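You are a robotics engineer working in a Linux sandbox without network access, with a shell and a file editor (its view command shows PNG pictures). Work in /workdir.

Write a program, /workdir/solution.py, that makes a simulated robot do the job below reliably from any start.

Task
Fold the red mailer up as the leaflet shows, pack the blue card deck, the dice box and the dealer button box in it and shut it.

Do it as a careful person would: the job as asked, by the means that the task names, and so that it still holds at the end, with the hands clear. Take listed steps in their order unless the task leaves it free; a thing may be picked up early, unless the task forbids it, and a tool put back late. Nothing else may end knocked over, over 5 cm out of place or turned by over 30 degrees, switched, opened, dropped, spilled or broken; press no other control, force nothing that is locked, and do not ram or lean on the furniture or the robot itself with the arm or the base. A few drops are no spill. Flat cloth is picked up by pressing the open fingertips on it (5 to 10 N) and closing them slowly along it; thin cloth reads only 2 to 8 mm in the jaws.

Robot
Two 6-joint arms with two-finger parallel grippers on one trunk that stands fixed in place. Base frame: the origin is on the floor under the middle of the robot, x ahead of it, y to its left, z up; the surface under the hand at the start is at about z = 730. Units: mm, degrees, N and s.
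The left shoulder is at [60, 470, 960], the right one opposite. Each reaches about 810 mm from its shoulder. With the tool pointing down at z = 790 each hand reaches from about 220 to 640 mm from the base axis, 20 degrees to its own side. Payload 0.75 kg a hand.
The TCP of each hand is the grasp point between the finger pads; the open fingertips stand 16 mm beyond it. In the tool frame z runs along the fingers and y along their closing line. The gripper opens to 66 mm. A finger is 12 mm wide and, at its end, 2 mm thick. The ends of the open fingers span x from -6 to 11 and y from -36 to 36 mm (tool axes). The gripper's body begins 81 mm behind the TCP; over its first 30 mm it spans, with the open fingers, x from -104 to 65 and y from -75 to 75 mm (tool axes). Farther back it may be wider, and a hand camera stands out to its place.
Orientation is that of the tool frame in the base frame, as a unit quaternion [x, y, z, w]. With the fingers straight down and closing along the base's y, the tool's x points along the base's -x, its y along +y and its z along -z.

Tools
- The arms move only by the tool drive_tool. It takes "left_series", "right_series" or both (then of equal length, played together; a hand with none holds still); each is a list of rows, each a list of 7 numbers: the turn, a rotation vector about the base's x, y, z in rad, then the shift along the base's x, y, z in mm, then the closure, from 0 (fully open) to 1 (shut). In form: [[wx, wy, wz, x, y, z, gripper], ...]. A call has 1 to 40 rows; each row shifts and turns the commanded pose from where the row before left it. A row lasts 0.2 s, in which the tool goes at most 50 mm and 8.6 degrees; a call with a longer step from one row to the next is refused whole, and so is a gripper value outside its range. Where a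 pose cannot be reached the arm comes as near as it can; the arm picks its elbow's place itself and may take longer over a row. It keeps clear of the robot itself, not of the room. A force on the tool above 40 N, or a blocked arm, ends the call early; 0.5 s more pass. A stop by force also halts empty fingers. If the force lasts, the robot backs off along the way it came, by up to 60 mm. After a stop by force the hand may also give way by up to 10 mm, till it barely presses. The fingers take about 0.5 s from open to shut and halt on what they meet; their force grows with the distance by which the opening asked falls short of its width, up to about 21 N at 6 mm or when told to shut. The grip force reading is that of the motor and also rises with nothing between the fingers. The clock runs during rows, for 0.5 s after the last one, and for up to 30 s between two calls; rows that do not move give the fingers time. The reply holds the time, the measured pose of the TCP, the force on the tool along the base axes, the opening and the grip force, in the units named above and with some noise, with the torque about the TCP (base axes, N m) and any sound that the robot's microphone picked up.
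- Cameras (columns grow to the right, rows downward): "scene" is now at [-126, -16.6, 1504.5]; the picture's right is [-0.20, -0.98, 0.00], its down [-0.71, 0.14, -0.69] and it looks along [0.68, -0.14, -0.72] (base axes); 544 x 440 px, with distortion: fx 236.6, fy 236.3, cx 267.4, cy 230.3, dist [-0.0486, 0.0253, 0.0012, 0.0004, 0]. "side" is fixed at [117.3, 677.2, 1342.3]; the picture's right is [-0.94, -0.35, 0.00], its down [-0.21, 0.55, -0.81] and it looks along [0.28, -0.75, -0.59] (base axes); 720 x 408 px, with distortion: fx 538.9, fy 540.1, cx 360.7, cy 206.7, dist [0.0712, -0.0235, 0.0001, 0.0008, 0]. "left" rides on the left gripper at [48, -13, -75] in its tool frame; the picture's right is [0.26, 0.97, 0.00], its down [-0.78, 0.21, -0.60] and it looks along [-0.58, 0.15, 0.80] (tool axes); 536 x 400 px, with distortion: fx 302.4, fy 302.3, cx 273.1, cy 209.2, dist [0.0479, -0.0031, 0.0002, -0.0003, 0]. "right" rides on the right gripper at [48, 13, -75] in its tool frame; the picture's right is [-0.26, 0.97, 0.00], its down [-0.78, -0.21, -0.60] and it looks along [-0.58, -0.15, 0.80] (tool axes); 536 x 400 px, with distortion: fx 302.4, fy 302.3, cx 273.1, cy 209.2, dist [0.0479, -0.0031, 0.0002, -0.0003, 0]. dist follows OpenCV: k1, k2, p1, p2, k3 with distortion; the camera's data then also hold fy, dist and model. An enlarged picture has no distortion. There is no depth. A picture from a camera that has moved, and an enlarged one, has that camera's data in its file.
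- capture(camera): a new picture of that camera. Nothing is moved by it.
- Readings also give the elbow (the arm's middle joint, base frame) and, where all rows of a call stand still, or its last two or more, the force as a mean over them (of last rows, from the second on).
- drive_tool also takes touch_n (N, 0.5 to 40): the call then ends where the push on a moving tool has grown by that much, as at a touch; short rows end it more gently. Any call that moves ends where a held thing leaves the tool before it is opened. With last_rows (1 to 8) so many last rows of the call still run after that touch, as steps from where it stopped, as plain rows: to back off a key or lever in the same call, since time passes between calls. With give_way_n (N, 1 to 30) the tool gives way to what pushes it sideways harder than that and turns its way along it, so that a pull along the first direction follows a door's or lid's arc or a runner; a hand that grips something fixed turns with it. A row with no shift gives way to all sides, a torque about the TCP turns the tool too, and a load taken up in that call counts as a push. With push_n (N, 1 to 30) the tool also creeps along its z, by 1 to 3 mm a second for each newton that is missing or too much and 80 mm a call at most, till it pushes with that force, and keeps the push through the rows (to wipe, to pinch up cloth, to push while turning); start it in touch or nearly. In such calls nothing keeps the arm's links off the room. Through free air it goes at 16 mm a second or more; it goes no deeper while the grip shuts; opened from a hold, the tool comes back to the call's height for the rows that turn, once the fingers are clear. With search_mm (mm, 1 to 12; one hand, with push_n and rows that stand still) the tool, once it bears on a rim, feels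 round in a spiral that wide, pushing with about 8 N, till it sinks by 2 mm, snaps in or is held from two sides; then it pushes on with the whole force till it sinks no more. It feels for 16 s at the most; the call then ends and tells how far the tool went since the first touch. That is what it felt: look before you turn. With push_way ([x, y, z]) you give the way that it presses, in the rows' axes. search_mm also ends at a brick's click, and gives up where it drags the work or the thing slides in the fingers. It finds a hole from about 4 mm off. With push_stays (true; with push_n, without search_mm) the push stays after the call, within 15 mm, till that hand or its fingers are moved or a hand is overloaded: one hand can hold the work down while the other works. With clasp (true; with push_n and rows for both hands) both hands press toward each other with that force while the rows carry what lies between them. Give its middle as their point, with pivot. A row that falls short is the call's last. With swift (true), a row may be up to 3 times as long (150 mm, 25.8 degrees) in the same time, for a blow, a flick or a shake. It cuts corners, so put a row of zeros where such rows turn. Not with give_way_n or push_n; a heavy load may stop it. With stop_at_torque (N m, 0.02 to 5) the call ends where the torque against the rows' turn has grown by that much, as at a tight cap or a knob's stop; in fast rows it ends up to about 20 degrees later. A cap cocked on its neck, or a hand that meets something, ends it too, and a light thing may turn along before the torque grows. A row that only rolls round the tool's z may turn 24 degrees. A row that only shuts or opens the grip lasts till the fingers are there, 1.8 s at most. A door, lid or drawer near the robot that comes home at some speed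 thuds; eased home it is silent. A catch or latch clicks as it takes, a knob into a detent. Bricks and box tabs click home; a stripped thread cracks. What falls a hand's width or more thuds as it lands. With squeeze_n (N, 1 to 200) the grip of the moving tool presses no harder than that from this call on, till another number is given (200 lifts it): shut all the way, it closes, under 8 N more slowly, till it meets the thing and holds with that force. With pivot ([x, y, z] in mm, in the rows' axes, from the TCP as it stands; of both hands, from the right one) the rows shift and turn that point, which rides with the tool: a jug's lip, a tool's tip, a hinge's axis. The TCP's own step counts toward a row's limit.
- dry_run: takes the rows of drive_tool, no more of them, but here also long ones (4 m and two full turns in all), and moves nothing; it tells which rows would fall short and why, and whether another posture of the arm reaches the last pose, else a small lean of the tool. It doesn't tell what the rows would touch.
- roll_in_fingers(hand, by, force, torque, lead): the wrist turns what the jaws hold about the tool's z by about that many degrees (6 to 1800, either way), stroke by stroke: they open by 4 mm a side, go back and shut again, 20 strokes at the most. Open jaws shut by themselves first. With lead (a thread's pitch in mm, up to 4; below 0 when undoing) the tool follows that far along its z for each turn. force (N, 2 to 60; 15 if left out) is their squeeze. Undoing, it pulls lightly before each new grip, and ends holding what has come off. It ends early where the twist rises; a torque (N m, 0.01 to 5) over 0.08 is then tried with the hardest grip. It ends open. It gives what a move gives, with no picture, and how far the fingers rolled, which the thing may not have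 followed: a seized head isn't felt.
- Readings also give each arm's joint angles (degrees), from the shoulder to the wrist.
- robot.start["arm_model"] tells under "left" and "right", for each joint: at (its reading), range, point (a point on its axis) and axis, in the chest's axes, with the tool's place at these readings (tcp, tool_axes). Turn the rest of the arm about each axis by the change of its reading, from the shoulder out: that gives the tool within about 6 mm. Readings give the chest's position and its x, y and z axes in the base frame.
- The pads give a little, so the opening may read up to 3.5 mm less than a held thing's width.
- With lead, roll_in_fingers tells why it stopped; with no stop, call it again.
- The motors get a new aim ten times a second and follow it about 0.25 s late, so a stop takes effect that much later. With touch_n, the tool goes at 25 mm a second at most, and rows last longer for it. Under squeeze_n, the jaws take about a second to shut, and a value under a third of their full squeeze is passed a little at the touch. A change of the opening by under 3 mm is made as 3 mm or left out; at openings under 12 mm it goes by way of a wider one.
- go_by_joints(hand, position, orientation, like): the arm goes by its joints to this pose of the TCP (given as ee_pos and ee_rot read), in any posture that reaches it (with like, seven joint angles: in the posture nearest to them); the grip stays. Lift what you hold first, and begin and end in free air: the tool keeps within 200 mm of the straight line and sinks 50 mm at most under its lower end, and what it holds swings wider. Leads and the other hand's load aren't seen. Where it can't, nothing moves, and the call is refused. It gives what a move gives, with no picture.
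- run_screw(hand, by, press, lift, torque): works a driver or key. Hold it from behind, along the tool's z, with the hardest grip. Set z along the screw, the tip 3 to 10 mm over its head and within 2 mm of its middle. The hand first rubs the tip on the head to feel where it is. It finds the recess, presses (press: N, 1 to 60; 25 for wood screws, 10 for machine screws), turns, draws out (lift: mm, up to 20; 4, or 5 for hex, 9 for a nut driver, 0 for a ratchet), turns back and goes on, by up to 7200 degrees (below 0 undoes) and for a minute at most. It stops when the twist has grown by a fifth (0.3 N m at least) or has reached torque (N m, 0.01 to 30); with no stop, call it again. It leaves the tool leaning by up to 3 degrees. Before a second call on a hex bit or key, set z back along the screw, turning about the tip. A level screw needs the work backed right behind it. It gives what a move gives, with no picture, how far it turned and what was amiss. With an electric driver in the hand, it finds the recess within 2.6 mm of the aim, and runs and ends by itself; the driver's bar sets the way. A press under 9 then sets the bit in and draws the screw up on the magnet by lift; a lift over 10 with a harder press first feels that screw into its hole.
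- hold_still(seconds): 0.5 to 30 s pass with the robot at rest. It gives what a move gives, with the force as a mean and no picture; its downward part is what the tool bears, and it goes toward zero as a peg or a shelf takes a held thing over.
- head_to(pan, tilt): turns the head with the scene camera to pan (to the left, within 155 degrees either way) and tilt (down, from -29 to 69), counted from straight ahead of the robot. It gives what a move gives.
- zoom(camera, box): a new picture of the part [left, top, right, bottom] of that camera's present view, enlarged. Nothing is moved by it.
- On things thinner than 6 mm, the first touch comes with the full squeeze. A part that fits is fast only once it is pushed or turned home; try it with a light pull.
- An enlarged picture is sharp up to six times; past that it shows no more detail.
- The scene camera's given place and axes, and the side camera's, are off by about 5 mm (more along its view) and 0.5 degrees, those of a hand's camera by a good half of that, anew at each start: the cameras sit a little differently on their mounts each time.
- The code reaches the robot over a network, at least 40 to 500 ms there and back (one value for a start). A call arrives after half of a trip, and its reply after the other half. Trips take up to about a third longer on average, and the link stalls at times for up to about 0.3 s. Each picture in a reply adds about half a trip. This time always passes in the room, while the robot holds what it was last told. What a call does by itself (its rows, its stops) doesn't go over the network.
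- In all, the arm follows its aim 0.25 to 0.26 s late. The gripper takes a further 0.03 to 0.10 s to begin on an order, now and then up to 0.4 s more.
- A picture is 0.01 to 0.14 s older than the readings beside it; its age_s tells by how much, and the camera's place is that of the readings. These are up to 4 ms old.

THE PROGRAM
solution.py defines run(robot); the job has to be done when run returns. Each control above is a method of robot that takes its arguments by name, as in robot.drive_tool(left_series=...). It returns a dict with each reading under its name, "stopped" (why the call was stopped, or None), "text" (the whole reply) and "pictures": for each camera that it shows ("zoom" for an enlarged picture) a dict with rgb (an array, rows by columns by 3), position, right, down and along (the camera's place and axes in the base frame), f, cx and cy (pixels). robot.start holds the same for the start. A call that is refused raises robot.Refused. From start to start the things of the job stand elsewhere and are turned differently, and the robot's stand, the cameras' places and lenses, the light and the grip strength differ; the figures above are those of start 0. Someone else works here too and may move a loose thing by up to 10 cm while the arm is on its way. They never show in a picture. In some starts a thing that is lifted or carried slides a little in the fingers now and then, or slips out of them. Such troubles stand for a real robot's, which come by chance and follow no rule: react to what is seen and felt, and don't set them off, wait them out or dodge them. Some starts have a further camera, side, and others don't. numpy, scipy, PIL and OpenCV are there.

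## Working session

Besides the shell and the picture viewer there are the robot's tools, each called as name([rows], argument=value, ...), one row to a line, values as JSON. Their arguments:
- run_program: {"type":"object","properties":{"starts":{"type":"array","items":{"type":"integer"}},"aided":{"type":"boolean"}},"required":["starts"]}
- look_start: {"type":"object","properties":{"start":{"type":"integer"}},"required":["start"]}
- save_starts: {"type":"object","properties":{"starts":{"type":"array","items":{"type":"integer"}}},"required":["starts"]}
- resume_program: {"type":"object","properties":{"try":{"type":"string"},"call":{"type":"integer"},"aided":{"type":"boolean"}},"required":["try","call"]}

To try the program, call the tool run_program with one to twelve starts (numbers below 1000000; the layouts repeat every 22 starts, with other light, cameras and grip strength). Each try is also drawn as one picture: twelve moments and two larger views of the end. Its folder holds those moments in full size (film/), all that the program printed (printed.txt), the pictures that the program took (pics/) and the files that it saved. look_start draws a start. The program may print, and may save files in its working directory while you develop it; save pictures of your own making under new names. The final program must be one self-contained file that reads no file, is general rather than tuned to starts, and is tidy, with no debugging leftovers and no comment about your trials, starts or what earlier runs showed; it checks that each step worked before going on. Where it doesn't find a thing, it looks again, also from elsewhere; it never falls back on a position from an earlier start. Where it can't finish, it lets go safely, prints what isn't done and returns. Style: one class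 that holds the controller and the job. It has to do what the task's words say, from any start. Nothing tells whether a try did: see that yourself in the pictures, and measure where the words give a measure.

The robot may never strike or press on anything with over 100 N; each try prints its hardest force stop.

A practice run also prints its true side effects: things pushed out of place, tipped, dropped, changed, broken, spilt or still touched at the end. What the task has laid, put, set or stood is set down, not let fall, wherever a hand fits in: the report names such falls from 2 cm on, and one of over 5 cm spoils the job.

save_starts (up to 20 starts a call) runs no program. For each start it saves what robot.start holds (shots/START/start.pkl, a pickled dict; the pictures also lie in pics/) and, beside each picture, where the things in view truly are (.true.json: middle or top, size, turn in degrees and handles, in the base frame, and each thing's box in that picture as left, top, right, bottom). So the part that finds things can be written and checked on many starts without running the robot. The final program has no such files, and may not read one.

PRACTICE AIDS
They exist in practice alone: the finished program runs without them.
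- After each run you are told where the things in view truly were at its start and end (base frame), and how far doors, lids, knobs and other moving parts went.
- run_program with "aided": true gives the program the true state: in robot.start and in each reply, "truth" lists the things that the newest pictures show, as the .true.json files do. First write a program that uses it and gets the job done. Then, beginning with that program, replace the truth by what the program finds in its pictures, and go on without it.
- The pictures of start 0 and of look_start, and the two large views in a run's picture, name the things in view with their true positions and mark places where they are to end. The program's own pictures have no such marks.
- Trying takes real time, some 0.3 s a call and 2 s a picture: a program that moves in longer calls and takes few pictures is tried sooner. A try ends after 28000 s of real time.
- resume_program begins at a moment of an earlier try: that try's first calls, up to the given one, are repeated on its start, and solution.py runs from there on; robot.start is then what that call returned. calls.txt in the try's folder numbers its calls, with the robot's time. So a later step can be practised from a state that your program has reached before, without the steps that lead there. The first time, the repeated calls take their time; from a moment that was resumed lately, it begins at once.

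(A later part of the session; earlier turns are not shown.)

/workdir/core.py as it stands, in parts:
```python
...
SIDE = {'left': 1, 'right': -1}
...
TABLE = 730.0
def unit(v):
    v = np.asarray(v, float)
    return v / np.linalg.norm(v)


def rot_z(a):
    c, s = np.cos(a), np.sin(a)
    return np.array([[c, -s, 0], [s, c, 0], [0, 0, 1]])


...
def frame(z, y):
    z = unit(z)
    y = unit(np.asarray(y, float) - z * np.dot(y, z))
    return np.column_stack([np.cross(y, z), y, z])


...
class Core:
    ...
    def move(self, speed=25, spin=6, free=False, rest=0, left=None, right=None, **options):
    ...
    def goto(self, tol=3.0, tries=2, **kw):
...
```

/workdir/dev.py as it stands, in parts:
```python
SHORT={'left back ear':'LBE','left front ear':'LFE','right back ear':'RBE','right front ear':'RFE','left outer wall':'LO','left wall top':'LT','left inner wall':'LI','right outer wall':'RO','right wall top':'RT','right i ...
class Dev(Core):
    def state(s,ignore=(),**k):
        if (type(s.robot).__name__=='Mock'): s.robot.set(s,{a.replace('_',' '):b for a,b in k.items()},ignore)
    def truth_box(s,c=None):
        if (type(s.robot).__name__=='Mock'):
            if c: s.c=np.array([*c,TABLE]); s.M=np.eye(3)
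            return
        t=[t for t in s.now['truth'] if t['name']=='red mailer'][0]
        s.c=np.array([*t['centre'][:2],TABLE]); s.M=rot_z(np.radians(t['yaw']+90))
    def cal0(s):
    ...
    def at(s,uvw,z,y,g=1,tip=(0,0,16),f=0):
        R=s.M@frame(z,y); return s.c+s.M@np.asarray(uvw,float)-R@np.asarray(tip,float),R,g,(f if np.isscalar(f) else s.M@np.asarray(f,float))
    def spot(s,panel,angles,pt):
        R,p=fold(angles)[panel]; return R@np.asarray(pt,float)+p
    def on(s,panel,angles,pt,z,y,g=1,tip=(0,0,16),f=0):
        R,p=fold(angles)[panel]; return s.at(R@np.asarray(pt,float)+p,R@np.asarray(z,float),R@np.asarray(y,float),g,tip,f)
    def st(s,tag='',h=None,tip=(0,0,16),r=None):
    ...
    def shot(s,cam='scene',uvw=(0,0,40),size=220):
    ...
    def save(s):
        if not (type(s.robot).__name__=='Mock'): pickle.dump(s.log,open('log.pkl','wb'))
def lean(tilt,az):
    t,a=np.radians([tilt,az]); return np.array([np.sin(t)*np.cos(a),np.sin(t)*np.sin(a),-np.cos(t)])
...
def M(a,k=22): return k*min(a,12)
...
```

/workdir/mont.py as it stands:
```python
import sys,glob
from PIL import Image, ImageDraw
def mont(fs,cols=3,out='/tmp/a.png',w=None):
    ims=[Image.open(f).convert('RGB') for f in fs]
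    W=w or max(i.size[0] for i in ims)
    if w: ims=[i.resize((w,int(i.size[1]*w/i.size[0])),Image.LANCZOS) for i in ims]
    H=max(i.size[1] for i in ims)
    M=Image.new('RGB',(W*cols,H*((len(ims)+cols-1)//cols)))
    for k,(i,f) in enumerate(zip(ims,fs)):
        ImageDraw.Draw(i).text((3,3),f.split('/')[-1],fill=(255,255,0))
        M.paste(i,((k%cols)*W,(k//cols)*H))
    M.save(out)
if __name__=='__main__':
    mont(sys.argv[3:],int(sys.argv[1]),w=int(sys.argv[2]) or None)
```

View /workdir/runs/026_start0/film.png

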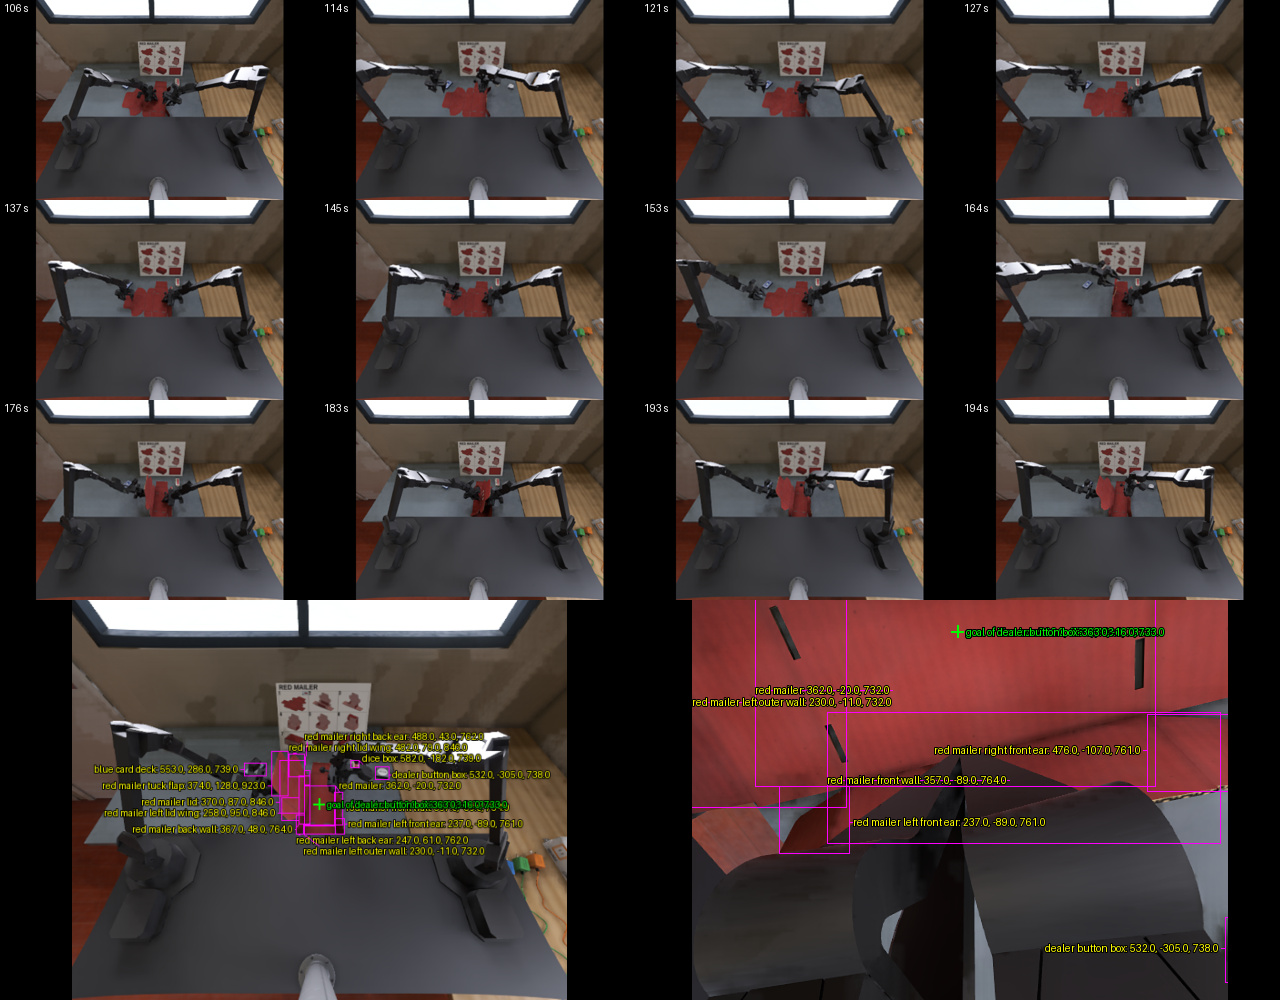

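```bash
cd /workdir && cat runs/026_start0/printed.txt | cut -c1-220; cat runs/026_start0/calls.txt | tail -40 | cut -c1-120; cat mock.py mk.py
```

```text
hold       t=121 box [364.0, -8.0, 731.0] 85 tilt 0 r:[-24.5  -0.7   2.7] F[-2.4  0.3 26.7] w0  F=87.4 LBE=0.1 LFE=-36.5 LW=0.1 RBE=0.2 RFE=-36.5 
lean       t=127 box [362.0, -19.0, 731.0] 86 tilt 0 r:[-25.4   0.    3.9] F[-0.1 -1.8 18.5] w0  F=62.8 LBE=0.1 LFE=-9.9 RBE=0.2 RFE=-9.9 RO=0.1 RW=0.2 
in         t=137 box [362.0, -19.0, 731.0] 86 tilt 0 l:[304.5   2.2  -1.5] F[11.5  0.8  4. ] w66  F=63.0 LBE=0.1 LFE=-9.9 LW=0.1 RBE=0.2 RFE=-9.9 RO=0.1 RW=0.1 
lift20     t=140 box [362.0, -20.0, 731.0] 86 tilt 0 l:[303.6   1.8  19.4] F[16.4  8.9  4. ] w66  B=0.9 F=63.0 LBE=0.1 LFE=-9.9 LID=3.8 LW=0.1 RBE=0.2 RFE=-9.9 RO=0.1 RW=0.1 TK=5.1 
lift40     t=143 box [362.0, -20.0, 731.0] 86 tilt 0 l:[299.1   1.1  35.9] F[18.5  7.9  4.3] w66  F=63.1 LBE=0.1 LFE=-10.0 LID=6.7 LW=0.1 RBE=0.2 RFE=-9.9 RO=0.1 RW=0.1 TK=16.5 
lift50     t=145 box [362.0, -20.0, 731.0] 86 tilt 0 l:[295.5   0.6  42.5] F[19.6  8.3  5.3] w66  F=63.1 LBE=0.1 LFE=-10.0 LID=6.4 LW=0.1 RBE=0.2 RFE=-10.0 RO=0.1 RW=0.1 TK=24.0 
rel        t=147 box [362.0, -20.0, 731.0] 86 tilt 0 l:[310.9   0.4  52.3] F[-6.5 -6.9 -4.7] w65  B=0.2 F=63.2 LBE=0.1 LFE=-10.0 LID=-0.3 LW=0.1 RBE=0.2 RFE=-10.0 RO=0.1 RW=0.1 TK=6.7 
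under      t=157 box [362.0, -20.0, 731.0] 86 tilt 0 l:[284.1   1.    5.4] F[2.  4.4 2.8] w66  B=1.0 F=63.2 LBE=0.1 LFE=-10.0 LID=1.5 LW=0.1 RBE=0.2 RFE=-10.0 RO=0.1 RW=0.1 TK=9.4 
25 b0      t=160 box [362.0, -20.0, 731.0] 86 tilt 0 l:[233.5   2.6 122.7] F[ 1.6  0.  -8.2] w66  B=25.8 F=63.2 LBE=0.1 LFE=-10.0 LID=12.2 LW=0.1 RBE=0.2 RFE=-10.0 RO=0.1 RW=0.1 TK=9.5 
85 b-1     t=164 box [362.0, -20.0, 731.0] 86 tilt 0 l:[ 39.6   4.6 212.4] F[ 8.   8.  -0.2] w66  B=87.3 F=63.2 LBE=0.1 LFE=-10.0 LID=10.4 LW=0.1 RBE=0.2 RFE=-10.0 RO=0.1 RW=0.1 TK=9.8 
rest       t=169 box [362.0, -20.0, 731.0] 86 tilt 0  B=36.6 F=63.3 LBE=0.1 LFE=-10.0 LID=0.7 LW=0.1 RBE=0.2 RFE=-10.0 TK=8.8 
near       t=171 box [362.0, -20.0, 731.0] 86 tilt 0 l:[212.6   2.9  92.1] F[1.  5.1 5.1] w0  B=36.6 F=63.3 LBE=0.1 LFE=-10.0 LID=0.7 LW=0.1 RBE=0.2 RFE=-10.0 RW=0.1 TK=8.8 
75 b-2     t=176 box [362.0, -20.0, 731.0] 86 tilt 0 l:[84.1  4.8 97.6] F[6.  4.7 3.4] w0  B=76.5 F=62.5 LBE=0.1 LFE=-9.9 LID=1.8 LW=0.1 RBE=0.2 RFE=-9.9 RW=0.1 TK=8.5 
      holder [-14.7  -1.3   4.1] [-3.8  3.4 20.9]
110 b-3    t=178 box [362.0, -20.0, 731.0] 86 tilt 0 l:[36.4  3.6 62.9] F[ 3.4  1.  -1.3] w0  B=111.3 F=62.5 LBE=0.1 LFE=-9.8 LID=1.4 LW=0.1 RBE=0.2 RFE=-9.8 RW=0.1 TK=8.4 
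      holder [-14.7  -1.3   4.1] [-1.5  0.9 18.3]
128 b-2    t=180 box [362.0, -20.0, 731.0] 86 tilt 0 l:[21.6  3.3 54.6] F[8.4 4.4 7.2] w0  B=125.9 F=62.5 LBE=0.1 LFE=-9.8 LID=-1.9 LW=0.1 RBE=0.2 RFE=-9.8 RW=0.1 TK=8.4 
      holder [-14.7  -1.3   4.1] [-2.1  1.5 19.1]
140 b0     t=181 box [362.0, -20.0, 731.0] 86 tilt 0 l:[12.1  3.3 46.3] F[11.8  6.4 12.3] w0  B=136.6 F=62.5 LBE=-3.3 LFE=-9.7 LID=-21.1 LW=0.1 RBE=-3.3 RFE=-9.8 RW=0.1 TK=8.4 
      holder [-15.2  -0.9   3.7] [-3.5 -0.9 19.9]
150 b3     t=183 box [362.0, -20.0, 731.0] 86 tilt 0 l:[ 4.7  3.6 39.2] F[14.9  7.6 15.8] w0  B=145.3 F=62.4 LBE=-21.8 LFE=-9.7 LID=-35.9 LW=0.1 RBE=-21.8 RFE=-9.7 RW=0.1 TK=8.4 
      holder [-15.6  -1.7   3.7] [-1.9  1.5 19.2]
back       t=188 box [362.0, -20.0, 731.0] 86 tilt 0 l:[149.    2.2  79.3] F[-3.6 -5.7 -6.9] w0  B=74.5 F=62.5 LBE=-9.9 LFE=-9.7 LID=-14.7 LW=0.1 RBE=-9.9 RFE=-9.7 RW=0.1 TK=8.4 
out        t=193 box [362.0, -20.0, 732.0] 86 tilt 0  B=74.0 F=72.0 LBE=-9.9 LFE=-19.5 LID=-14.7 LW=0.1 RBE=-9.9 RFE=-19.5 RW=0.1 TK=8.4 
out        t=193 box [362.0, -20.0, 732.0] 86 tilt 0  B=74.0 F=72.0 LBE=-9.9 LFE=-19.5 LID=-14.7 LW=0.1 RBE=-9.9 RFE=-19.5 RW=0.1 TK=8.4 
52 100.5 s drive_tool
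53 102.2 s drive_tool
54 102.5 s capture
55 103.1 s zoom
56 106.3 s drive_tool
57 109.4 s drive_tool
58 114.5 s drive_tool
59 115.7 s drive_tool
60 116.9 s drive_tool
61 118.4 s drive_tool
62 120.8 s drive_tool
63 127.3 s drive_tool
64 128.8 s drive_tool
65 130.1 s drive_tool
66 131.3 s drive_tool
67 132.6 s drive_tool
68 133.8 s drive_tool
69 137.3 s drive_tool
70 140.0 s drive_tool
71 142.7 s drive_tool
72 144.7 s drive_tool
73 147.2 s drive_tool
74 152.1 s drive_tool
75 153.4 s drive_tool
76 154.6 s drive_tool
77 156.7 s drive_tool
78 160.0 s drive_tool
79 164.2 s drive_tool
80 168.9 s drive_tool
81 170.8 s drive_tool
82 175.5 s drive_tool
83 178.2 s drive_tool
84 179.8 s drive_tool
85 181.3 s drive_tool
86 182.7 s drive_tool
87 183.1 s capture
88 183.7 s zoom
89 188.4 s drive_tool
90 193.0 s drive_tool
91 193.4 s zoom
"""Offline run of solution.py with an ideal robot: reports joint margins and clearances."""
import sys,pickle,importlib.util,itertools,numpy as np,cv2
from scipy.spatial import cKDTree
spec=importlib.util.spec_from_file_location('sol','solution.py'); S=importlib.util.module_from_spec(spec); spec.loader.exec_module(S)
def loft(secs,step=5):
    out=[]
    for a,b in zip(secs[:-1],secs[1:]):
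        a,b=np.array(a,float),np.array(b,float)
        for t in np.linspace(0,1,int(abs(b[0]-a[0])/step)+2):
            z,x0,x1,y0,y1=a+(b-a)*t; xs=np.linspace(x0,x1,int((x1-x0)/step)+2); ys=np.linspace(y0,y1,int((y1-y0)/step)+2)
            out+=[(x,y,z) for x in xs for y in ys if t in(0,1) or x in(x0,x1) or y in(y0,y1)]
    return np.array(out)
FING=loft([(16,-5,7,0,2),(-42,-27,27,0,24),(-78,-22,22,0,24)],4)
PARTS={'rail':loft([(-78,-26,26,-75,75),(-97,-26,26,-75,75)],6),'d405':loft([(-88,-104,-62,-21,21),(-125,-100,-55,-21,21)],6),'cam':loft([(-68,28,64,-24,24),(-92,28,64,-24,24)],6),'wrist':loft([(-97,-55,22,-25,25),(-150,-30,22,-25,25),(-225,-25,25,-30,30)],8)}
def cloud(g):
    o=33*(1-g); return dict(PARTS,fP=FING+[0,o,0],fM=FING*[1,-1,1]-[0,o,0])
MAPS={}
for n,(_,_,_,o) in S.PANELS.items():
    m=np.ones((700,700),'u1'); cv2.fillPoly(m,[np.round(np.array(o)[:,::-1]+350).astype('i4')],0); MAPS[n]=cv2.distanceTransform(m,cv2.DIST_L2,5)
LIM=np.array([[-175,175],[-104,70],[2,178],[-175,175],[-105,126],[-175,175]])
class Mock:
    mock=True
    class Refused(Exception): pass
    def __init__(s,start=0):
        s.start=pickle.load(open(f'shots/{start}/start.pkl','rb')); s.q={h:np.radians(np.delete(s.start[h+'_joint angles'],2)) for h in S.SIDE}
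        s.job=None; s.acc={}; s.angles=None; s.t=0; s.g={h:0 for h in S.SIDE}; s.aims={h:[] for h in S.SIDE}
        rows=S.Core.rows
        def spy(job,h,steps):
            s.job=job; s.aims[h]=steps; return rows(job,h,steps)
        S.Core.rows=spy; s.cur={h:S.forward(h,s.q[h]) for h in S.SIDE}
    def set(s,job,angles,ignore): s.angles=angles; s.ignore=ignore
    def note(s,k,v,lim):
        if v<lim: s.acc[k]=min(s.acc.get(k,1e9),v)
    def drive_tool(s,left_series=None,right_series=None,**k):
        ser={h:r for h,r in(('left',left_series),('right',right_series)) if r}; n=len(list(ser.values())[0]); s.t+=n*.2+1
        for i in range(n):
            for h in ser:
                p,R,g,f=s.aims[h][i]; s.cur[h]=p,R; s.g[h]=g
                q=S.inverse(h,p,R,s.q[h]); d=np.degrees(q); s.note(h[0]+':jump',-np.abs(np.degrees(q-s.q[h])).max(),-25); s.q[h]=q
                s.note(h[0]+':q5',abs(d[4]),22); s.note(h[0]+':bend',d[2]-11.3,30)
                for j in range(6): s.note(f'{h[0]}:lim{j+1}',min(d[j]-LIM[j,0],LIM[j,1]-d[j]),8)
            W={h:{k:P@s.cur[h][1].T+s.cur[h][0] for k,P in cloud(s.g[h]).items()} for h in S.SIDE}
            if np.linalg.norm(s.cur['left'][0]-s.cur['right'][0])<330:
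                s.note('hands',cKDTree(np.vstack(list(W['left'].values()))[::2]).query(np.vstack(list(W['right'].values()))[::3],distance_upper_bound=50)[0].min(),40)
            for h in ser:
                for k,P in W[h].items():
                    s.note(f'{h[0]}:{k}-plate',np.hypot(np.maximum(P[:,0]-180,0),np.maximum(P[:,2]-835,0)).min(),12)
                    if k in PARTS: s.note(f'{h[0]}:{k}-table',P[:,2].min()-730,25)
                    else: s.note(f'{h[0]}:finger-table',P[P[:,2].argmin(),2]-730,-4)
                    if s.angles is not None and P[:,2].min()<1000:
                        L=(P-s.job.c)@s.job.M
                        for name,(R,p) in S.fold(s.angles).items():
                            if name in s.ignore or name=='floor' or (k not in PARTS and abs(R[2,2]-1)<1e-6 and p[2]<2): continue
                            X=(L-p)@R; ij=np.clip(np.round(X[:,:2]+350).astype(int),0,699)
                            s.note(f'{h[0]}:{k}-{name}',np.hypot(MAPS[name][ij[:,0],ij[:,1]],X[:,2]).min()-1.5,7)
        return s.reply()
    def reply(s):
        r=dict(s.start,text='',stopped=None,clock=s.t)
        for h in S.SIDE:
            q=s.job.wish[h] if s.job else s.q[h]; r[h+'_joint angles']=list(np.insert(np.degrees(q),2,0)); r[h+'_gripper_width']=66*(1-s.g[h])
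        return r
    def head_to(s,**k): return s.reply()
    def hold_still(s,**k): return s.reply()
    def report(s,tag):
        print(f'{tag:10s}',' '.join(h[0]+str(np.degrees(s.q[h]).round().astype(int).tolist()).replace(' ','') for h in S.SIDE),' '.join(f'{k}={v:.0f}' for k,v in s.acc.items())); s.acc={}
if __name__=='__main__': S.run(Mock(int(sys.argv[1]) if len(sys.argv)>1 else 0))
import sys,pickle,subprocess
state=None
if len(sys.argv)>2:
    run,call=sys.argv[2],int(sys.argv[3]); t=float([l for l in open(f'runs/{run}/calls.txt') if l.split()[0]==str(call)][0].split()[1]); st={}
    for l in pickle.load(open(f'runs/{run}/log.pkl','rb')):
        if l[0]=='move' and l[3]['clock']<=t+.11: st.update(l[2])
    state=pickle.dumps(st)
open('solution.py','w').write(open('core.py').read()+f'\nSTATE={state!r}\n'+open('dev.py').read()+open(sys.argv[1]+'.py').read())
subprocess.run('python mock.py | cut -c1-170',shell=True)
```

```bash
cd /workdir
cat >> dev.py <<'EOF'
def angles_now(s,default):
    a=dict(default)
    if type(s.robot).__name__=='Mock': return a
    K={'B':'back','F':'front','LID':'lid','TK':'tuck','LBE':'left back ear','LFE':'left front ear','RBE':'right back ear','RFE':'right front ear','LW':'left wing','RW':'right wing','LO':'left outer','LT':'left top','LI':'left inner','RO':'right outer','RT':'right top','RI':'right inner'}
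    for t in s.now['truth']:
        if t['name'][11:] in SHORT: a[K[SHORT[t['name'][11:]]]]=t['now']
    return a
def floor_hold(s,h,f=22,v=42,u=0,tilt=20):
    sg=SIDE[h]; o=(lean(tilt,-90*sg),(-sg,0,0)); A=lambda w,f=0,dv=0:s.at((u,sg*(v-dv),w),*o,g=1,f=f)
    s.goto(**{h:[A(120)]}); s.goto(**{h:[A(60),A(15)]}); s.move(**{h:[A(4),A(3,f)]},speed=5); s.st('hold',h)
    return lambda: s.move(**{h:[A(4),A(120),s.at((u,sg*200,170),lean(10,-90*sg),o[1],1)]},speed=20)
def ear(s,h,wall,ang,top=165):
    sg=SIDE[h]; e=1 if wall=='back' else -1; name=f'{h} {wall} ear'; e0=ang.get(name,0); path=[]
    for a in [e0-45,e0-25]+list(np.linspace(e0,top-21,8)):
        k=np.clip(a/110,0,1)
        if wall=='back': z=unit((1-k)*lean(48,-90*sg)+k*lean(20,-25*sg)); rho=42-10*k; hh=48+17*k
        else: z=unit((1-k)*lean(15,-90*sg)+k*lean(18,-130*sg)); rho=40-8*k; hh=62+3*k
        path.append(s.at(s.spot(name,{**ang,name:a},(e*(59+hh),sg*(95+rho),0)),z,(-sg,0,0),1,(0,0,-4)))
    p,R,g,f=path[0]; s.goto(**{h:[(p-R[:,2]*70,R,1,0)]}); s.goto(**{h:[path[0]]})
    s.move(**{h:path[1:6]},speed=10); s.st('ear half',h,(0,0,-4)); s.move(**{h:path[6:]},speed=8,rest=1); s.st('ear',h,(0,0,-4))
    p,R,g,f=path[-1]; n=s.M@[-e*14,0,0]
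    s.move(**{h:[(p+n+[0,0,10],R,1,0),(p+n*2+[0,0,70],R,1,0)]},speed=15); s.st('ear up')
EOF
cat > e21.py <<'EOF'
def run(robot):
    s=Dev(robot); s.cal0(); s.truth_box((362,-20)); MOCK=type(robot).__name__=='Mock'
    if MOCK: s.M=rot_z(np.radians(86))
    ang=angles_now(s,{'front':72,'back':74,'lid':-15,'tuck':8,'left front ear':-19,'right front ear':-19,'left back ear':-10,'right back ear':-10})
    W=lambda a,hh,g,off=0,f=0:s.on('front',{'front':a},(-59-hh,-25,off),(1,0,0),(0,0,1),g,(0,0,16),f)
    s.move(left=[(np.array([300,330,930.]),frame(lean(10,-90),(-1,0,0)),1,0)],right=[W(85,105,.1)])
    s.state(**ang); s.goto(right=[W(76,90,.1)]); s.goto(right=[W(74,40,.1)],speed=12); s.st('straddle','right')
    s.state(ignore=('front',),**ang); s.move(right=[W(74,40,1)],rest=3); s.st('pinch','right')
    c0=s.c.copy(); h0=np.arctan2(s.M[1,0],s.M[0,0]); path=[]; s.state()
    for t in np.linspace(0,1,9)[1:]:
        s.c=c0+(np.array([320,0,TABLE])-c0)*t; s.M=rot_z(h0*(1-t)); path.append(W(74,40,1))
    s.move(right=path,speed=10,spin=4); s.st('turned','right'); s.truth_box(); 
    s.move(right=[W(74,40,.4)],rest=2); s.move(right=[W(74,90,.4),s.at((-40,-60,130),lean(10,90),(1,0,0),1)]); s.truth_box(); s.st('let go')
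    s.shot('scene',uvw=(0,0,40),size=280); ang=angles_now(s,ang); s.state(**ang)
    for h,H in(('left','right'),('right','left')):
        off=floor_hold(s,H); s.truth_box()
        for wall in('front','back'):
            s.state(ignore=(f'{h} {wall} ear',),**ang); ear(s,h,wall,ang); ang[f'{h} {wall} ear']=88; ang=angles_now(s,ang)
        s.state(**ang)
        if h=='left': off()
        else: s.move(right=[s.at((0,-230,130),lean(5,90),(1,0,0),0)])
    s.shot('scene',uvw=(0,0,40),size=200); s.st('end')
    s.save()
EOF
python mk.py e21 026_start0 90
```

```text
straddle   l[24,-12,130,11,59,108] r[45,35,95,17,39,37] 
pinch      l[24,-12,130,11,59,108] r[45,35,95,17,39,37] 
turned     l[24,-12,130,11,59,108] r[74,37,91,-21,49,177] r:rail-plate=5 r:lim6=-2
let go     l[24,-12,130,11,59,108] r[59,22,96,6,53,146] r:lim6=-2 r:rail-plate=5 r:fM-plate=6
hold       l[24,-12,130,11,59,108] r[54,39,98,25,29,123] 
ear half   l[53,24,114,22,36,125] r[54,39,98,25,29,123] l:fP-plate=4 l:rail-plate=9 l:d405-plate=7
ear        l[56,31,102,25,45,128] r[54,39,98,25,29,123] l:fP-front=6
ear up     l[53,25,94,21,58,131] r[54,39,98,25,29,123] 
ear half   l[44,27,114,50,17,91] r[54,39,98,25,29,123] l:fM-left wing=6 l:cam-left wing=-1 l:fP-left wing=3 l:d405-table=17 l:q5=17
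ear        l[55,35,94,-18,35,160] r[54,39,98,25,29,123] l:q5=16 hands=34 l:fP-back=6 l:fM-back=4
ear up     l[58,25,96,-16,43,160] r[54,39,98,25,29,123] hands=35
hold       l[54,39,98,25,29,123] r[42,5,113,9,55,127] hands=26 l:fP-left front ear=4 l:fM-left back ear=4
ear half   l[54,39,98,25,29,123] r[53,24,114,22,36,125] r:fM-plate=4 r:rail-plate=9 r:d405-plate=7
ear        l[54,39,98,25,29,123] r[56,31,102,25,45,128] r:fM-front=6
ear up     l[54,39,98,25,29,123] r[53,25,94,21,58,131] 
ear half   l[54,39,98,25,29,123] r[44,27,114,50,17,91] r:fP-right wing=6 r:cam-right wing=-1 r:fM-right wing=3 r:d405-table=17 r:q5=17
ear        l[54,39,98,25,29,123] r[55,35,94,-18,35,160] r:q5=16 hands=34 r:fP-back=4 r:fM-back=6
ear up     l[54,39,98,25,29,123] r[58,25,96,-16,43,160] hands=36
end        l[54,39,98,25,29,123] r[40,7,118,5,51,127] 
```

```bash
cd /workdir && python - <<'EOF'
import re
d=open('dev.py').read()
old=d[d.index("        k=np.clip(a/110,0,1)"):d.index("    p,R,g,f=path[0]; s.goto(**{h:[(p-R[:,2]*70")]
new='''        k=np.clip(a/110,0,1); y=(-sg,0,0)
        if wall=='back':
            z=lean(np.interp(a,[0,70,140],[52,24,15]),sg*np.interp(a,[0,70,140],[-108,-100,-35])); rho=42-10*k; hh=48+17*k; y=(-sg*np.sin(k*1.5),np.cos(k*1.5),0)
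        else: z=unit((1-k)*lean(15,-90*sg)+k*lean(18,-130*sg)); rho=40-8*k; hh=62+3*k
        path.append(s.at(s.spot(name,{**ang,name:a},(e*(59+hh),sg*(95+rho),0)),z,y,1,(0,0,-4)))
'''
d=d.replace(old,new); open('dev.py','w').write(d)
e=open('e21.py').read()
e=e.replace("(1,0,0),(0,0,1),g","(1,0,0),(0,0,-1),g").replace("[320,0,TABLE]","[340,0,TABLE]").replace("s.at((-40,-60,130),lean(10,90),(1,0,0),1)]","s.at((-40,-60,150),lean(0,90),(-1,0,0),1),s.at((-40,-80,150),lean(0,90),(0,1,0),1)]")
open('e21.py','w').write(e)
EOF
python mk.py e21 026_start0 90
```

```text
straddle   l[24,-12,130,11,59,108] r[45,35,95,17,39,-143] 
pinch      l[24,-12,130,11,59,108] r[45,35,95,17,39,-143] 
turned     l[24,-12,130,11,59,108] r[71,38,90,-20,49,-6] r:rail-plate=5
let go     l[24,-12,130,11,59,108] r[58,25,87,0,68,58] r:rail-plate=5
hold       l[24,-12,130,11,59,108] r[52,41,95,24,31,122] 
ear half   l[51,25,111,22,38,124] r[52,41,95,24,31,122] l:rail-plate=9
ear        l[54,32,98,24,47,126] r[52,41,95,24,31,122] l:fP-front=6
ear up     l[51,27,91,21,60,130] r[52,41,95,24,31,122] 
ear half   l[37,34,100,43,40,52] r[52,41,95,24,31,122] l:fM-left wing=-1 l:rail-table=22 l:rail-left wing=-1 l:cam-left wing=7
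ear        l[51,38,87,-6,41,143] r[52,41,95,24,31,122] l:rail-left wing=-1 hands=36 l:fM-back=6
ear up     l[54,28,90,-6,48,145] r[52,41,95,24,31,122] hands=38
hold       l[52,41,95,24,31,122] r[40,7,110,9,57,125] hands=27 l:fP-left front ear=4 l:fM-left back ear=4
ear half   l[52,41,95,24,31,122] r[51,25,111,22,38,124] r:rail-plate=9
ear        l[52,41,95,24,31,122] r[54,32,98,24,47,126] r:fM-front=6
ear up     l[52,41,95,24,31,122] r[51,27,91,21,60,130] 
ear half   l[52,41,95,24,31,122] r[37,34,100,43,40,52] r:fP-right wing=-1 r:rail-table=22 r:rail-right wing=-1 r:cam-right wing=7
ear        l[52,41,95,24,31,122] r[51,38,87,-6,41,143] r:rail-right wing=-1 hands=36 r:fP-back=6
ear up     l[52,41,95,24,31,122] r[54,28,90,-6,48,145] hands=38
end        l[52,41,95,24,31,122] r[38,10,115,5,52,125] 
```

```bash
cd /workdir && python - <<'EOF'
d=open('dev.py').read()
d=d.replace("z=lean(np.interp(a,[0,70,140],[52,24,15]),sg*np.interp(a,[0,70,140],[-108,-100,-35]))","z=lean(np.interp(a,[-10,40,90,140],[50,42,20,15]),sg*np.interp(a,[0,90,140],[-90,-90,-35]))")
open('dev.py','w').write(d)
e=open('e21.py').read()
e=e.replace("path.append(W(74,40,1))","path.append(W(74+16*t,40,1))").replace("s.move(right=[W(74,40,.4)],rest=2); s.move(right=[W(74,90,.4),","s.move(right=[W(105,40,1),W(120,40,1)],spin=4); s.st('over','right'); s.move(right=[W(105,40,1),W(86,40,1)],spin=4); s.st('back','right'); s.move(right=[W(86,40,.4)],rest=2); s.move(right=[W(86,90,.4),")
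open('e21.py','w').write(e)
EOF
python mk.py e21 026_start0 90
```

```text
straddle   l[24,-12,130,11,59,108] r[45,35,95,17,39,-143] 
pinch      l[24,-12,130,11,59,108] r[45,35,95,17,39,-143] 
turned     l[24,-12,130,11,59,108] r[64,41,81,0,58,-26] 
over       l[24,-12,130,11,59,108] r[52,59,53,23,88,-43] 
back       l[24,-12,130,11,59,108] r[65,40,83,-4,55,-22] 
let go     l[24,-12,130,11,59,108] r[58,25,87,0,68,58] 
hold       l[24,-12,130,11,59,108] r[52,41,95,24,31,122] 
ear half   l[51,25,111,22,38,124] r[52,41,95,24,31,122] l:rail-plate=9
ear        l[54,32,98,24,47,126] r[52,41,95,24,31,122] l:fP-front=6
ear up     l[51,27,91,21,60,130] r[52,41,95,24,31,122] 
ear half   l[37,32,107,59,32,37] r[52,41,95,24,31,122] l:rail-left wing=-1
ear        l[51,38,87,-6,41,143] r[52,41,95,24,31,122] l:rail-left wing=-1 hands=36 l:fM-back=6
ear up     l[54,28,90,-6,48,145] r[52,41,95,24,31,122] hands=38
hold       l[52,41,95,24,31,122] r[40,7,110,9,57,125] hands=27 l:fP-left front ear=4 l:fM-left back ear=4
ear half   l[52,41,95,24,31,122] r[51,25,111,22,38,124] r:rail-plate=9
ear        l[52,41,95,24,31,122] r[54,32,98,24,47,126] r:fM-front=6
ear up     l[52,41,95,24,31,122] r[51,27,91,21,60,130] 
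ear half   l[52,41,95,24,31,122] r[37,32,107,59,32,37] r:rail-right wing=-1
ear        l[52,41,95,24,31,122] r[51,38,87,-6,41,143] r:rail-right wing=-1 hands=36 r:fP-back=6
ear up     l[52,41,95,24,31,122] r[54,28,90,-6,48,145] hands=38
end        l[52,41,95,24,31,122] r[38,10,115,5,52,125] 
```

```bash
cd /workdir && python - <<'EOF'
d=open('dev.py').read()
d=d.replace("z=lean(np.interp(a,[-10,40,90,140],[50,42,20,15]),sg*np.interp(a,[0,90,140],[-90,-90,-35]))","z=lean(np.interp(a,[-10,40,80,140],[50,40,16,15]),sg*np.interp(a,[0,60,100],[-90,-85,-30]))").replace("y=(-sg*np.sin(k*1.5),np.cos(k*1.5),0)","b=np.interp(a,[50,140],[0,1.3]); y=(-sg*np.sin(b),np.cos(b),0)")
open('dev.py','w').write(d)
EOF
python mk.py e21 026_start0 90 | sed -n 9,13p
```

```text
ear        l[54,32,98,24,47,126] r[52,41,95,24,31,122] l:fP-front=6
ear up     l[51,27,91,21,60,130] r[52,41,95,24,31,122] 
ear half   l[39,31,107,49,29,3] r[52,41,95,24,31,122] l:rail-left wing=-1 l:d405-left wing=6
ear        l[52,38,87,-8,41,132] r[52,41,95,24,31,122] hands=36 l:fP-back=6 l:fM-back=5 l:fM-lid=6
ear up     l[55,28,89,-8,49,134] r[52,41,95,24,31,122] hands=38
```

```bash
cd /workdir && python - <<'EOF'
d=open('dev.py').read()
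d=d.replace("p,R,g,f=path[0]; s.goto(**{h:[(p-R[:,2]*70,R,1,0)]})","p,R,g,f=path[0]; s.goto(**{h:[s.at((-10,sg*170,110),lean(30,-90*sg),(0,1,0))]*(wall=='back')+[(p-R[:,2]*60,R,1,0)]})")
open('dev.py','w').write(d)
EOF
python mk.py e21 026_start0 90 | sed -n 9,13p
```

```text
ear        l[54,32,98,24,47,126] r[52,41,95,24,31,122] l:fP-front=6
ear up     l[51,27,91,21,60,130] r[52,41,95,24,31,122] 
ear half   l[39,31,107,49,29,3] r[52,41,95,24,31,122] l:rail-left wing=-1 l:d405-left wing=6
ear        l[52,38,87,-8,41,132] r[52,41,95,24,31,122] hands=36 l:fP-back=6 l:fM-back=5 l:fM-lid=6
ear up     l[55,28,89,-8,49,134] r[52,41,95,24,31,122] hands=38
```

resume_program(try="026_start0", call=90, aided=true)

```text
start 0: the program ran to its end; ended at 319 s after 46 calls; force stops 0; side effects: mo box is still touched; picture: runs/027_start0/film.png
truly, at the start (base frame, mm): red mailer middle [312.0, -46.0, 731.0], turned -83.0 degrees; blue card deck middle [551.0, 270.0, 739.0], turned -101.0 degrees; red mailer inside top [316.0, -45.0, 733.0], turned -83.0 degrees; dice box middle [527.0, -207.0, 739.0], turned 27.0 degrees; dealer button box middle [532.0, -305.0, 738.0], turned 78.0 degrees; red mailer left back ear middle [388.0, 86.0, 731.0], turned to 0.0 degrees (shut 90.0, open 0.0); red mailer left outer wall middle [295.0, 86.0, 731.0], turned to -0.0 degrees (shut 90.0, open 0.0); red mailer left wall top middle [291.0, 123.0, 731.0], turned to 0.0 degrees (shut 90.0, open 0.0); red mailer left inner wall middle [286.0, 159.0, 731.0], turned to 0.0 degrees (shut 90.0, open 0.0); red mailer back wall middle [404.0, -34.0, 731.0], turned to -0.0 degrees (shut 90.0, open 0.0); red mailer left front ear middle [206.0, 63.0, 731.0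], turned to -0.0 degrees (shut 90.0, open 0.0); red mailer left lid wing middle [481.0, 89.0, 731.0], turned to 0.0 degrees (shut 90.0, open 0.0); red mailer right inner wall middle [338.0, -251.0, 731.0], turned to 0.0 degrees (shut 90.0, open 0.0); red mailer right wall top middle [333.0, -214.0, 731.0], turned to 0.0 degrees (shut 90.0, open 0.0); red mailer right back ear middle [418.0, -154.0, 731.0], turned to 0.0 degrees (shut 90.0, open 0.0); red mailer right outer wall middle [329.0, -177.0, 731.0], turned to -0.0 degrees (shut 90.0, open 0.0)
truly, at the end (base frame, mm): red mailer middle [347.0, 7.0, 731.0], turned -87.0 degrees; blue card deck middle [553.0, 286.0, 739.0], turned -120.0 degrees; red mailer inside top [351.0, 7.0, 733.0], turned -87.0 degrees; dice box middle [581.0, -190.0, 739.0], turned 7.0 degrees; dealer button box middle [532.0, -305.0, 738.0], turned 78.0 degrees; red mailer front wall middle [287.0, 4.0, 765.0], turned to 87.6 degrees (shut 90.0, open 0.0); red mailer left back ear middle [400.0, 110.0, 773.0], turned to 77.7 degrees (shut 90.0, open 0.0); red mailer left outer wall middle [341.0, 139.0, 732.0], turned to 0.4 degrees (shut 90.0, open 0.0); red mailer back wall middle [427.0, 11.0, 759.0], turned to 52.7 degrees (shut 90.0, open 0.0); red mailer left front ear middle [277.0, 125.0, 764.0], turned to -8.9 degrees (shut 90.0, open 0.0); red mailer left wall top middle [339.0, 177.0, 732.0], turned to 0.9 degrees (shut 90.0, open 0.0); red mailer right inner wall middle [357.0, -199.0, 732.0], turned to -0.0 degrees (shut 90.0, open 0.0); red mailer right wall top middle [356.0, -163.0, 732.0], turned to 1.0 degrees (shut 90.0, open 0.0); red mailer right back ear middle [410.0, -89.0, 773.0], turned to 80.1 degrees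 (shut 90.0, open 0.0); red mailer left inner wall middle [337.0, 213.0, 733.0], turned to -0.0 degrees (shut 90.0, open 0.0); red mailer right front ear middle [289.0, -117.0, 764.0], turned to -8.5 degrees (shut 90.0, open 0.0)
truly, parts that move: red mailer left back ear turns from 90 (shut) to 0 (open) degrees: 0 at the start, -26.2 to 149.9 on the way, 77.7 at the end; red mailer left outer wall turns from 90 (shut) to 0 (open) degrees: -0 at the start, -1.2 to 0.4 on the way, 0.4 at the end; red mailer left wall top turns from 90 (shut) to 0 (open) degrees: 0 at the start, 0 to 1 on the way, 0.9 at the end; red mailer left inner wall turns from 90 (shut) to 0 (open) degrees: 0 at the start, 0 to 0 on the way, -0 at the end; red mailer back wall turns from 90 (shut) to 0 (open) degrees: -0 at the start, -0 to 146.2 on the way, 52.7 at the end; red mailer left front ear turns from 90 (shut) to 0 (open) degrees: -0 at the start, -36.5 to 5.3 on the way, -8.9 at the end; red mailer left lid wing turns from 90 (shut) to 0 (open) degrees: 0 at the start, -1.1 to 0.1 on the way, -1.1 at the end; red mailer right inner wall turns from 90 (shut) to 0 (open) degrees: 0 at the start, 0 to 0 on the way, -0 at the end
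 RW=0.1 
let go     t=229 box [341.0, 4.0, 731.0] 1 tilt 0  B=70.0 F=85.8 LFE=-24.0 LID=-14.7 LW=0.1 RBE=-9.9 RFE=-21.4 RO=0.4 RW=0.1 TK=8.4 
hold       t=238 box [342.0, 5.0, 731.0] 1 tilt 0 r:[  2.2 -40.7   3.3] F[-1.8 -4.5 26.2] w0  B=69.9 F=85.8 LFE=-24.0 LID=-14.7 LO=0.1 RBE=-9.9 RFE=-21.4 RO=0.3 RW=0.1 
ear half   t=247 box [342.0, 5.0, 732.0] 1 tilt 0 l:[-36.8 117.9  65.3] F[-8.2  8.5  3.6] w0  B=69.9 F=115.8 LBE=-9.9 LFE=5.3 LO=-1.2 LT=1.0 RBE=-9.9 RFE=-21.5 RO=0.5 
ear        t=249 box [343.0, 5.0, 731.0] 1 tilt 0 l:[-43.5  67.9  69.6] F[-5.1  9.1  3.5] w0  B=69.7 F=110.4 LBE=-9.9 LFE=-8.6 LID=-14.7 LT=0.9 RBE=-9.9 RFE=-21.6 RO=0.7 
ear up     t=252 box [343.0, 5.0, 731.0] 1 tilt 0  B=69.7 F=87.6 LBE=-9.9 LFE=-8.7 LID=-14.7 LW=0.1 RBE=-9.9 RFE=-21.6 RO=0.7 
ear half   t=265 box [343.0, 5.0, 731.0] 1 tilt 0 l:[ 53.9 120.3  63.5] F[ 0.   2.2 -7.4] w0  B=79.6 F=87.6 LBE=66.2 LFE=-8.7 LT=0.9 LW=-1.1 RBE=-9.9 RFE=-21.6 RO=0.7 
ear        t=269 box [343.0, 5.0, 731.0] 1 tilt 0 l:[62.9 70.2 69.7] F[-5.8  8.8  2.9] w0  B=56.5 F=87.5 LBE=149.9 LID=-14.8 LT=0.9 LW=-1.1 RBE=-7.4 RFE=-21.6 RO=0.6 
ear up     t=271 box [343.0, 5.0, 731.0] 1 tilt 0  B=56.5 F=87.5 LBE=77.8 LFE=-8.7 LID=-14.8 LW=-1.1 RBE=-7.4 RFE=-21.6 RO=0.6 
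hold       t=282 box [343.0, 6.0, 731.0] 1 tilt 0 l:[-0.5 40.8  1.7] F[-4.6  6.7 21.9] w0  B=56.7 F=87.5 LBE=77.7 LFE=-8.7 LID=-14.8 LT=0.9 LW=-1.1 RFE=-21.6 RO=0.4 
ear half   t=291 box [343.0, 6.0, 732.0] 1 tilt 0 r:[ -37.3 -119.4   67.1] F[-7.7 -7.9  3.7] w0  B=56.7 F=114.6 LBE=77.7 LFE=-8.7 LO=0.4 LT=0.9 RBE=-7.4 RFE=5.5 RO=-1.1 RT=0.9 
ear        t=294 box [346.0, 7.0, 731.0] 2 tilt 0 r:[-43.  -68.1  71. ] F[-5.5 -8.6  3.5] w0  B=56.8 F=108.3 LBE=77.7 LFE=-8.9 LO=0.4 LT=0.9 RBE=-7.3 RFE=-8.4 RT=1.0 
ear up     t=296 box [346.0, 7.0, 731.0] 2 tilt 0  B=56.8 F=87.6 LBE=77.7 LFE=-8.9 LID=-14.8 LO=0.4 LT=0.9 RBE=-7.3 RFE=-8.4 
ear half   t=310 box [347.0, 7.0, 731.0] 3 tilt 0 r:[  65.2 -117.6   63.6] F[ 1.7 -1.7 -6.1] w0  B=80.6 F=87.6 LBE=77.7 LFE=-8.9 LO=0.4 RBE=61.3 RFE=-8.5 RO=0.1 RT=1.0 RW=-1.5 
ear        t=314 box [347.0, 7.0, 731.0] 3 tilt 0 r:[ 75.8 -69.1  66.2] F[-7.7 -9.   1.9] w0  B=51.0 F=87.6 LBE=77.7 LFE=-8.9 LID=-15.4 LO=0.4 LT=0.9 RBE=154.0 RO=0.1 RT=1.0 RW=-1.5 
ear up     t=316 box [347.0, 7.0, 731.0] 3 tilt 0  B=52.7 F=87.6 LBE=77.7 LFE=-8.9 LID=-15.4 LO=0.4 LT=0.9 RBE=80.1 RFE=-8.5 RO=0.1 RW=-1.5 
end        t=318 box [347.0, 7.0, 731.0] 3 tilt 0  B=52.7 F=87.6 LBE=77.7 LFE=-8.9 LO=0.4 LT=0.9 RBE=80.1 RFE=-8.5 RT=1.0
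```

```bash
cd /workdir && head -6 runs/027_start0/printed.txt | cut -c1-220; ls runs/027_start0/pics; python mont.py 2 640 runs/027_start0/pics/*zoom.png
```

```text
straddle   t=209 box [362.0, -20.0, 732.0] 86 tilt 0 r:[-70.6 -23.9  42.3] F[ 0.  -0.5  3.4] w60  B=74.0 F=72.0 LBE=-9.9 LFE=-19.5 LID=-14.7 RBE=-9.9 RFE=-19.5 RW=0.1 
pinch      t=211 box [363.0, -18.0, 732.0] 86 tilt 0 r:[-68.4 -24.4  40. ] F[-7.5  5.1  4.1] w2  B=72.8 F=74.1 LBE=-9.9 LFE=-20.0 LID=-14.7 LO=0.1 RBE=-9.9 RFE=-21.5 TK=8.4 
turned     t=216 box [341.0, 2.0, 732.0] 1 tilt 0 r:[-58.5 -23.4  41.1] F[-4.2 -9.6  1.8] w2  B=71.8 F=89.3 LBE=-9.9 LFE=-24.0 LID=-14.7 LO=0.1 RBE=-9.9 RFE=-21.4 RO=0.5 RW=0.1 
over       t=219 box [342.0, 3.0, 732.0] 1 tilt 0 r:[-38.6 -23.   37.7] F[-10.3 -11.4   4.5] w2  B=70.5 F=118.6 LBE=-9.9 LFE=-24.0 LID=-14.7 LO=0.1 RBE=-9.9 RFE=-21.4 RO=0.5 RW=0.1 
back       t=221 box [342.0, 4.0, 731.0] 1 tilt 0 r:[-61.3 -22.7  41. ] F[ 6.   9.2 -3.2] w2  B=70.0 F=85.9 LBE=-9.9 LFE=-24.0 LID=-14.7 LO=0.1 RBE=-9.9 RFE=-21.4 RO=0.4 RW=0.1 
let go     t=229 box [341.0, 4.0, 731.0] 1 tilt 0  B=70.0 F=85.8 LFE=-24.0 LID=-14.7 LW=0.1 RBE=-9.9 RFE=-21.4 RO=0.4 RW=0.1 TK=8.4 
137_scene.json
137_scene.png
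138_zoom.json
138_zoom.png
177_zoom.json
177_zoom.png
```

View /tmp/a.png

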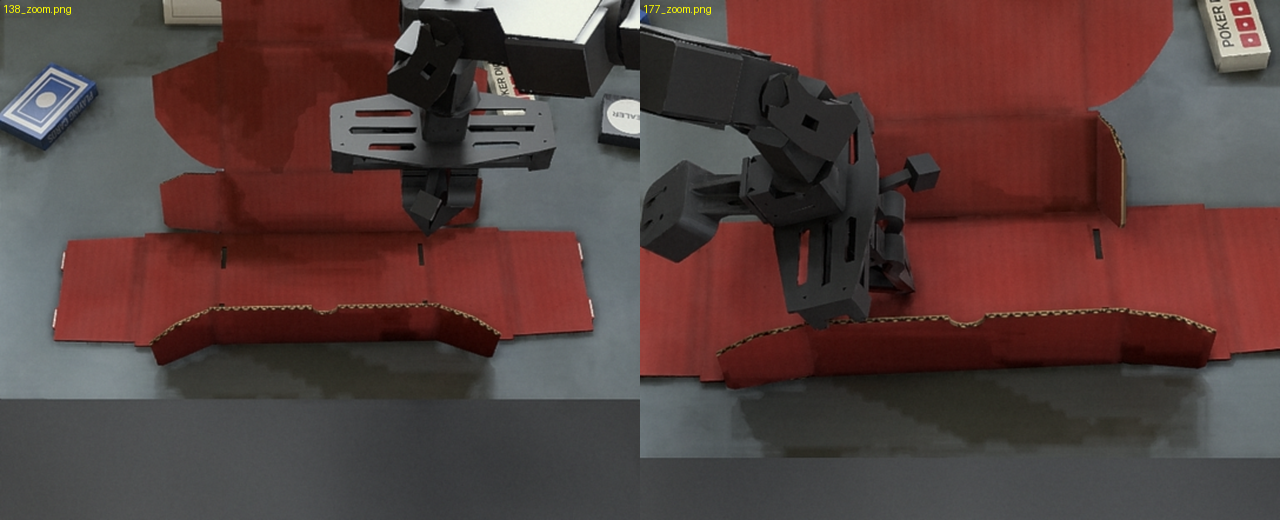

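```bash
cd /workdir
python - <<'EOF'
d=open('dev.py').read()
i=d.index("def ear(s,h,wall"); d=d[:i]+'''def ear(s,h,wall,ang,top=168):
    sg=SIDE[h]; e=1 if wall=='back' else -1; name=f'{h} {wall} ear'; e0=ang.get(name,0); path=[]
    K=np.array([(30,45,-90,0),(70,32,-95,30),(110,26,-125,70),(160,24,-170,90)] if e<0 else [(0,48,-90,0),(50,42,-88,0),(90,28,-70,25),(130,26,-30,55),(160,26,-5,75)],float)
    for a in [e0-25]+list(np.linspace(e0-6,top-6,10)):
        t,az,b=[np.interp(a,K[:,0],K[:,i]) for i in(1,2,3)]; b=np.radians(b)
        path.append(s.at(s.spot(name,{**ang,name:a},(e*(59+22),sg*(95+43),0)),lean(t,az*sg),(-sg*np.sin(b),np.cos(b),0),1))
    p,R,g,f=path[0]; s.goto(**{h:[s.at((-10,sg*170,110),lean(30,-90*sg),(0,1,0)),(p-R[:,2]*60,R,1,0)]}); s.goto(**{h:[path[0]]})
    s.move(**{h:path[1:4]},speed=10); s.st('ear 1',h); s.move(**{h:path[4:8]},speed=10); s.st('ear 2',h); s.move(**{h:path[8:]},speed=8,rest=1); s.st('ear',h)
    p,R,g,f=path[-1]; n=s.M@[-e*10,0,0]
    s.move(**{h:[(p+n-R[:,2]*15,R,1,0),(p+n+[0,0,90],R,1,0)]},speed=15); s.st('ear up')
'''
open('dev.py','w').write(d)
e=open('e21.py').read()
e=e.replace("[340,0,TABLE]","[355,0,TABLE]").replace("s.move(right=[W(105,40,1),W(120,40,1)],spin=4); s.st('over','right'); s.move(right=[W(105,40,1),W(86,40,1)],spin=4); s.st('back','right'); ","")
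open('e21.py','w').write(e)
EOF
python mk.py e21 026_start0 90
```

```text
straddle   l[24,-12,130,11,59,108] r[45,35,95,17,39,-143] 
pinch      l[24,-12,130,11,59,108] r[45,35,95,17,39,-143] 
turned     l[24,-12,130,11,59,108] r[62,42,79,0,59,-28] 
let go     l[24,-12,130,11,59,108] r[57,26,85,0,69,57] 
hold       l[24,-12,130,11,59,108] r[50,42,92,24,33,122] 
ear 1      l[37,30,131,106,36,-63] r[50,42,92,24,33,122] 
ear 2      l[43,35,101,40,44,74] r[50,42,92,24,33,122] 
ear        l[51,48,74,22,71,130] r[50,42,92,24,33,122] hands=7
ear up     l[50,41,69,21,83,134] r[50,42,92,24,33,122] hands=9
ear 1      l[28,37,111,83,39,-44] r[50,42,92,24,33,122] l:rail-table=23 l:rail-left wing=4
ear 2      l[49,31,108,17,14,67] r[50,42,92,24,33,122] l:q5=14
ear        l[58,43,87,-34,39,156] r[50,42,92,24,33,122] l:q5=14 l:fP-left front ear=2 hands=3 l:rail-left front ear=7
ear up     l[59,32,86,-28,49,149] r[50,42,92,24,33,122] hands=4
hold       l[50,42,92,24,33,122] r[38,9,107,9,58,124] hands=3 l:fP-left front ear=4 l:fM-left back ear=4
ear 1      l[50,42,92,24,33,122] r[37,30,131,106,36,-63] 
ear 2      l[50,42,92,24,33,122] r[43,35,101,40,44,74] 
ear        l[50,42,92,24,33,122] r[51,48,74,22,71,130] hands=7
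ear up     l[50,42,92,24,33,122] r[50,41,69,21,83,134] hands=8
ear 1      l[50,42,92,24,33,122] r[28,37,111,83,39,-44] r:rail-table=23 r:rail-right wing=4
ear 2      l[50,42,92,24,33,122] r[49,31,108,17,14,67] r:q5=14
ear        l[50,42,92,24,33,122] r[58,43,87,-34,39,156] r:q5=14 r:fM-right front ear=2 hands=2 r:rail-right front ear=7
ear up     l[50,42,92,24,33,122] r[59,32,86,-28,49,149] hands=6
end        l[50,42,92,24,33,122] r[37,12,112,5,53,124] 
```

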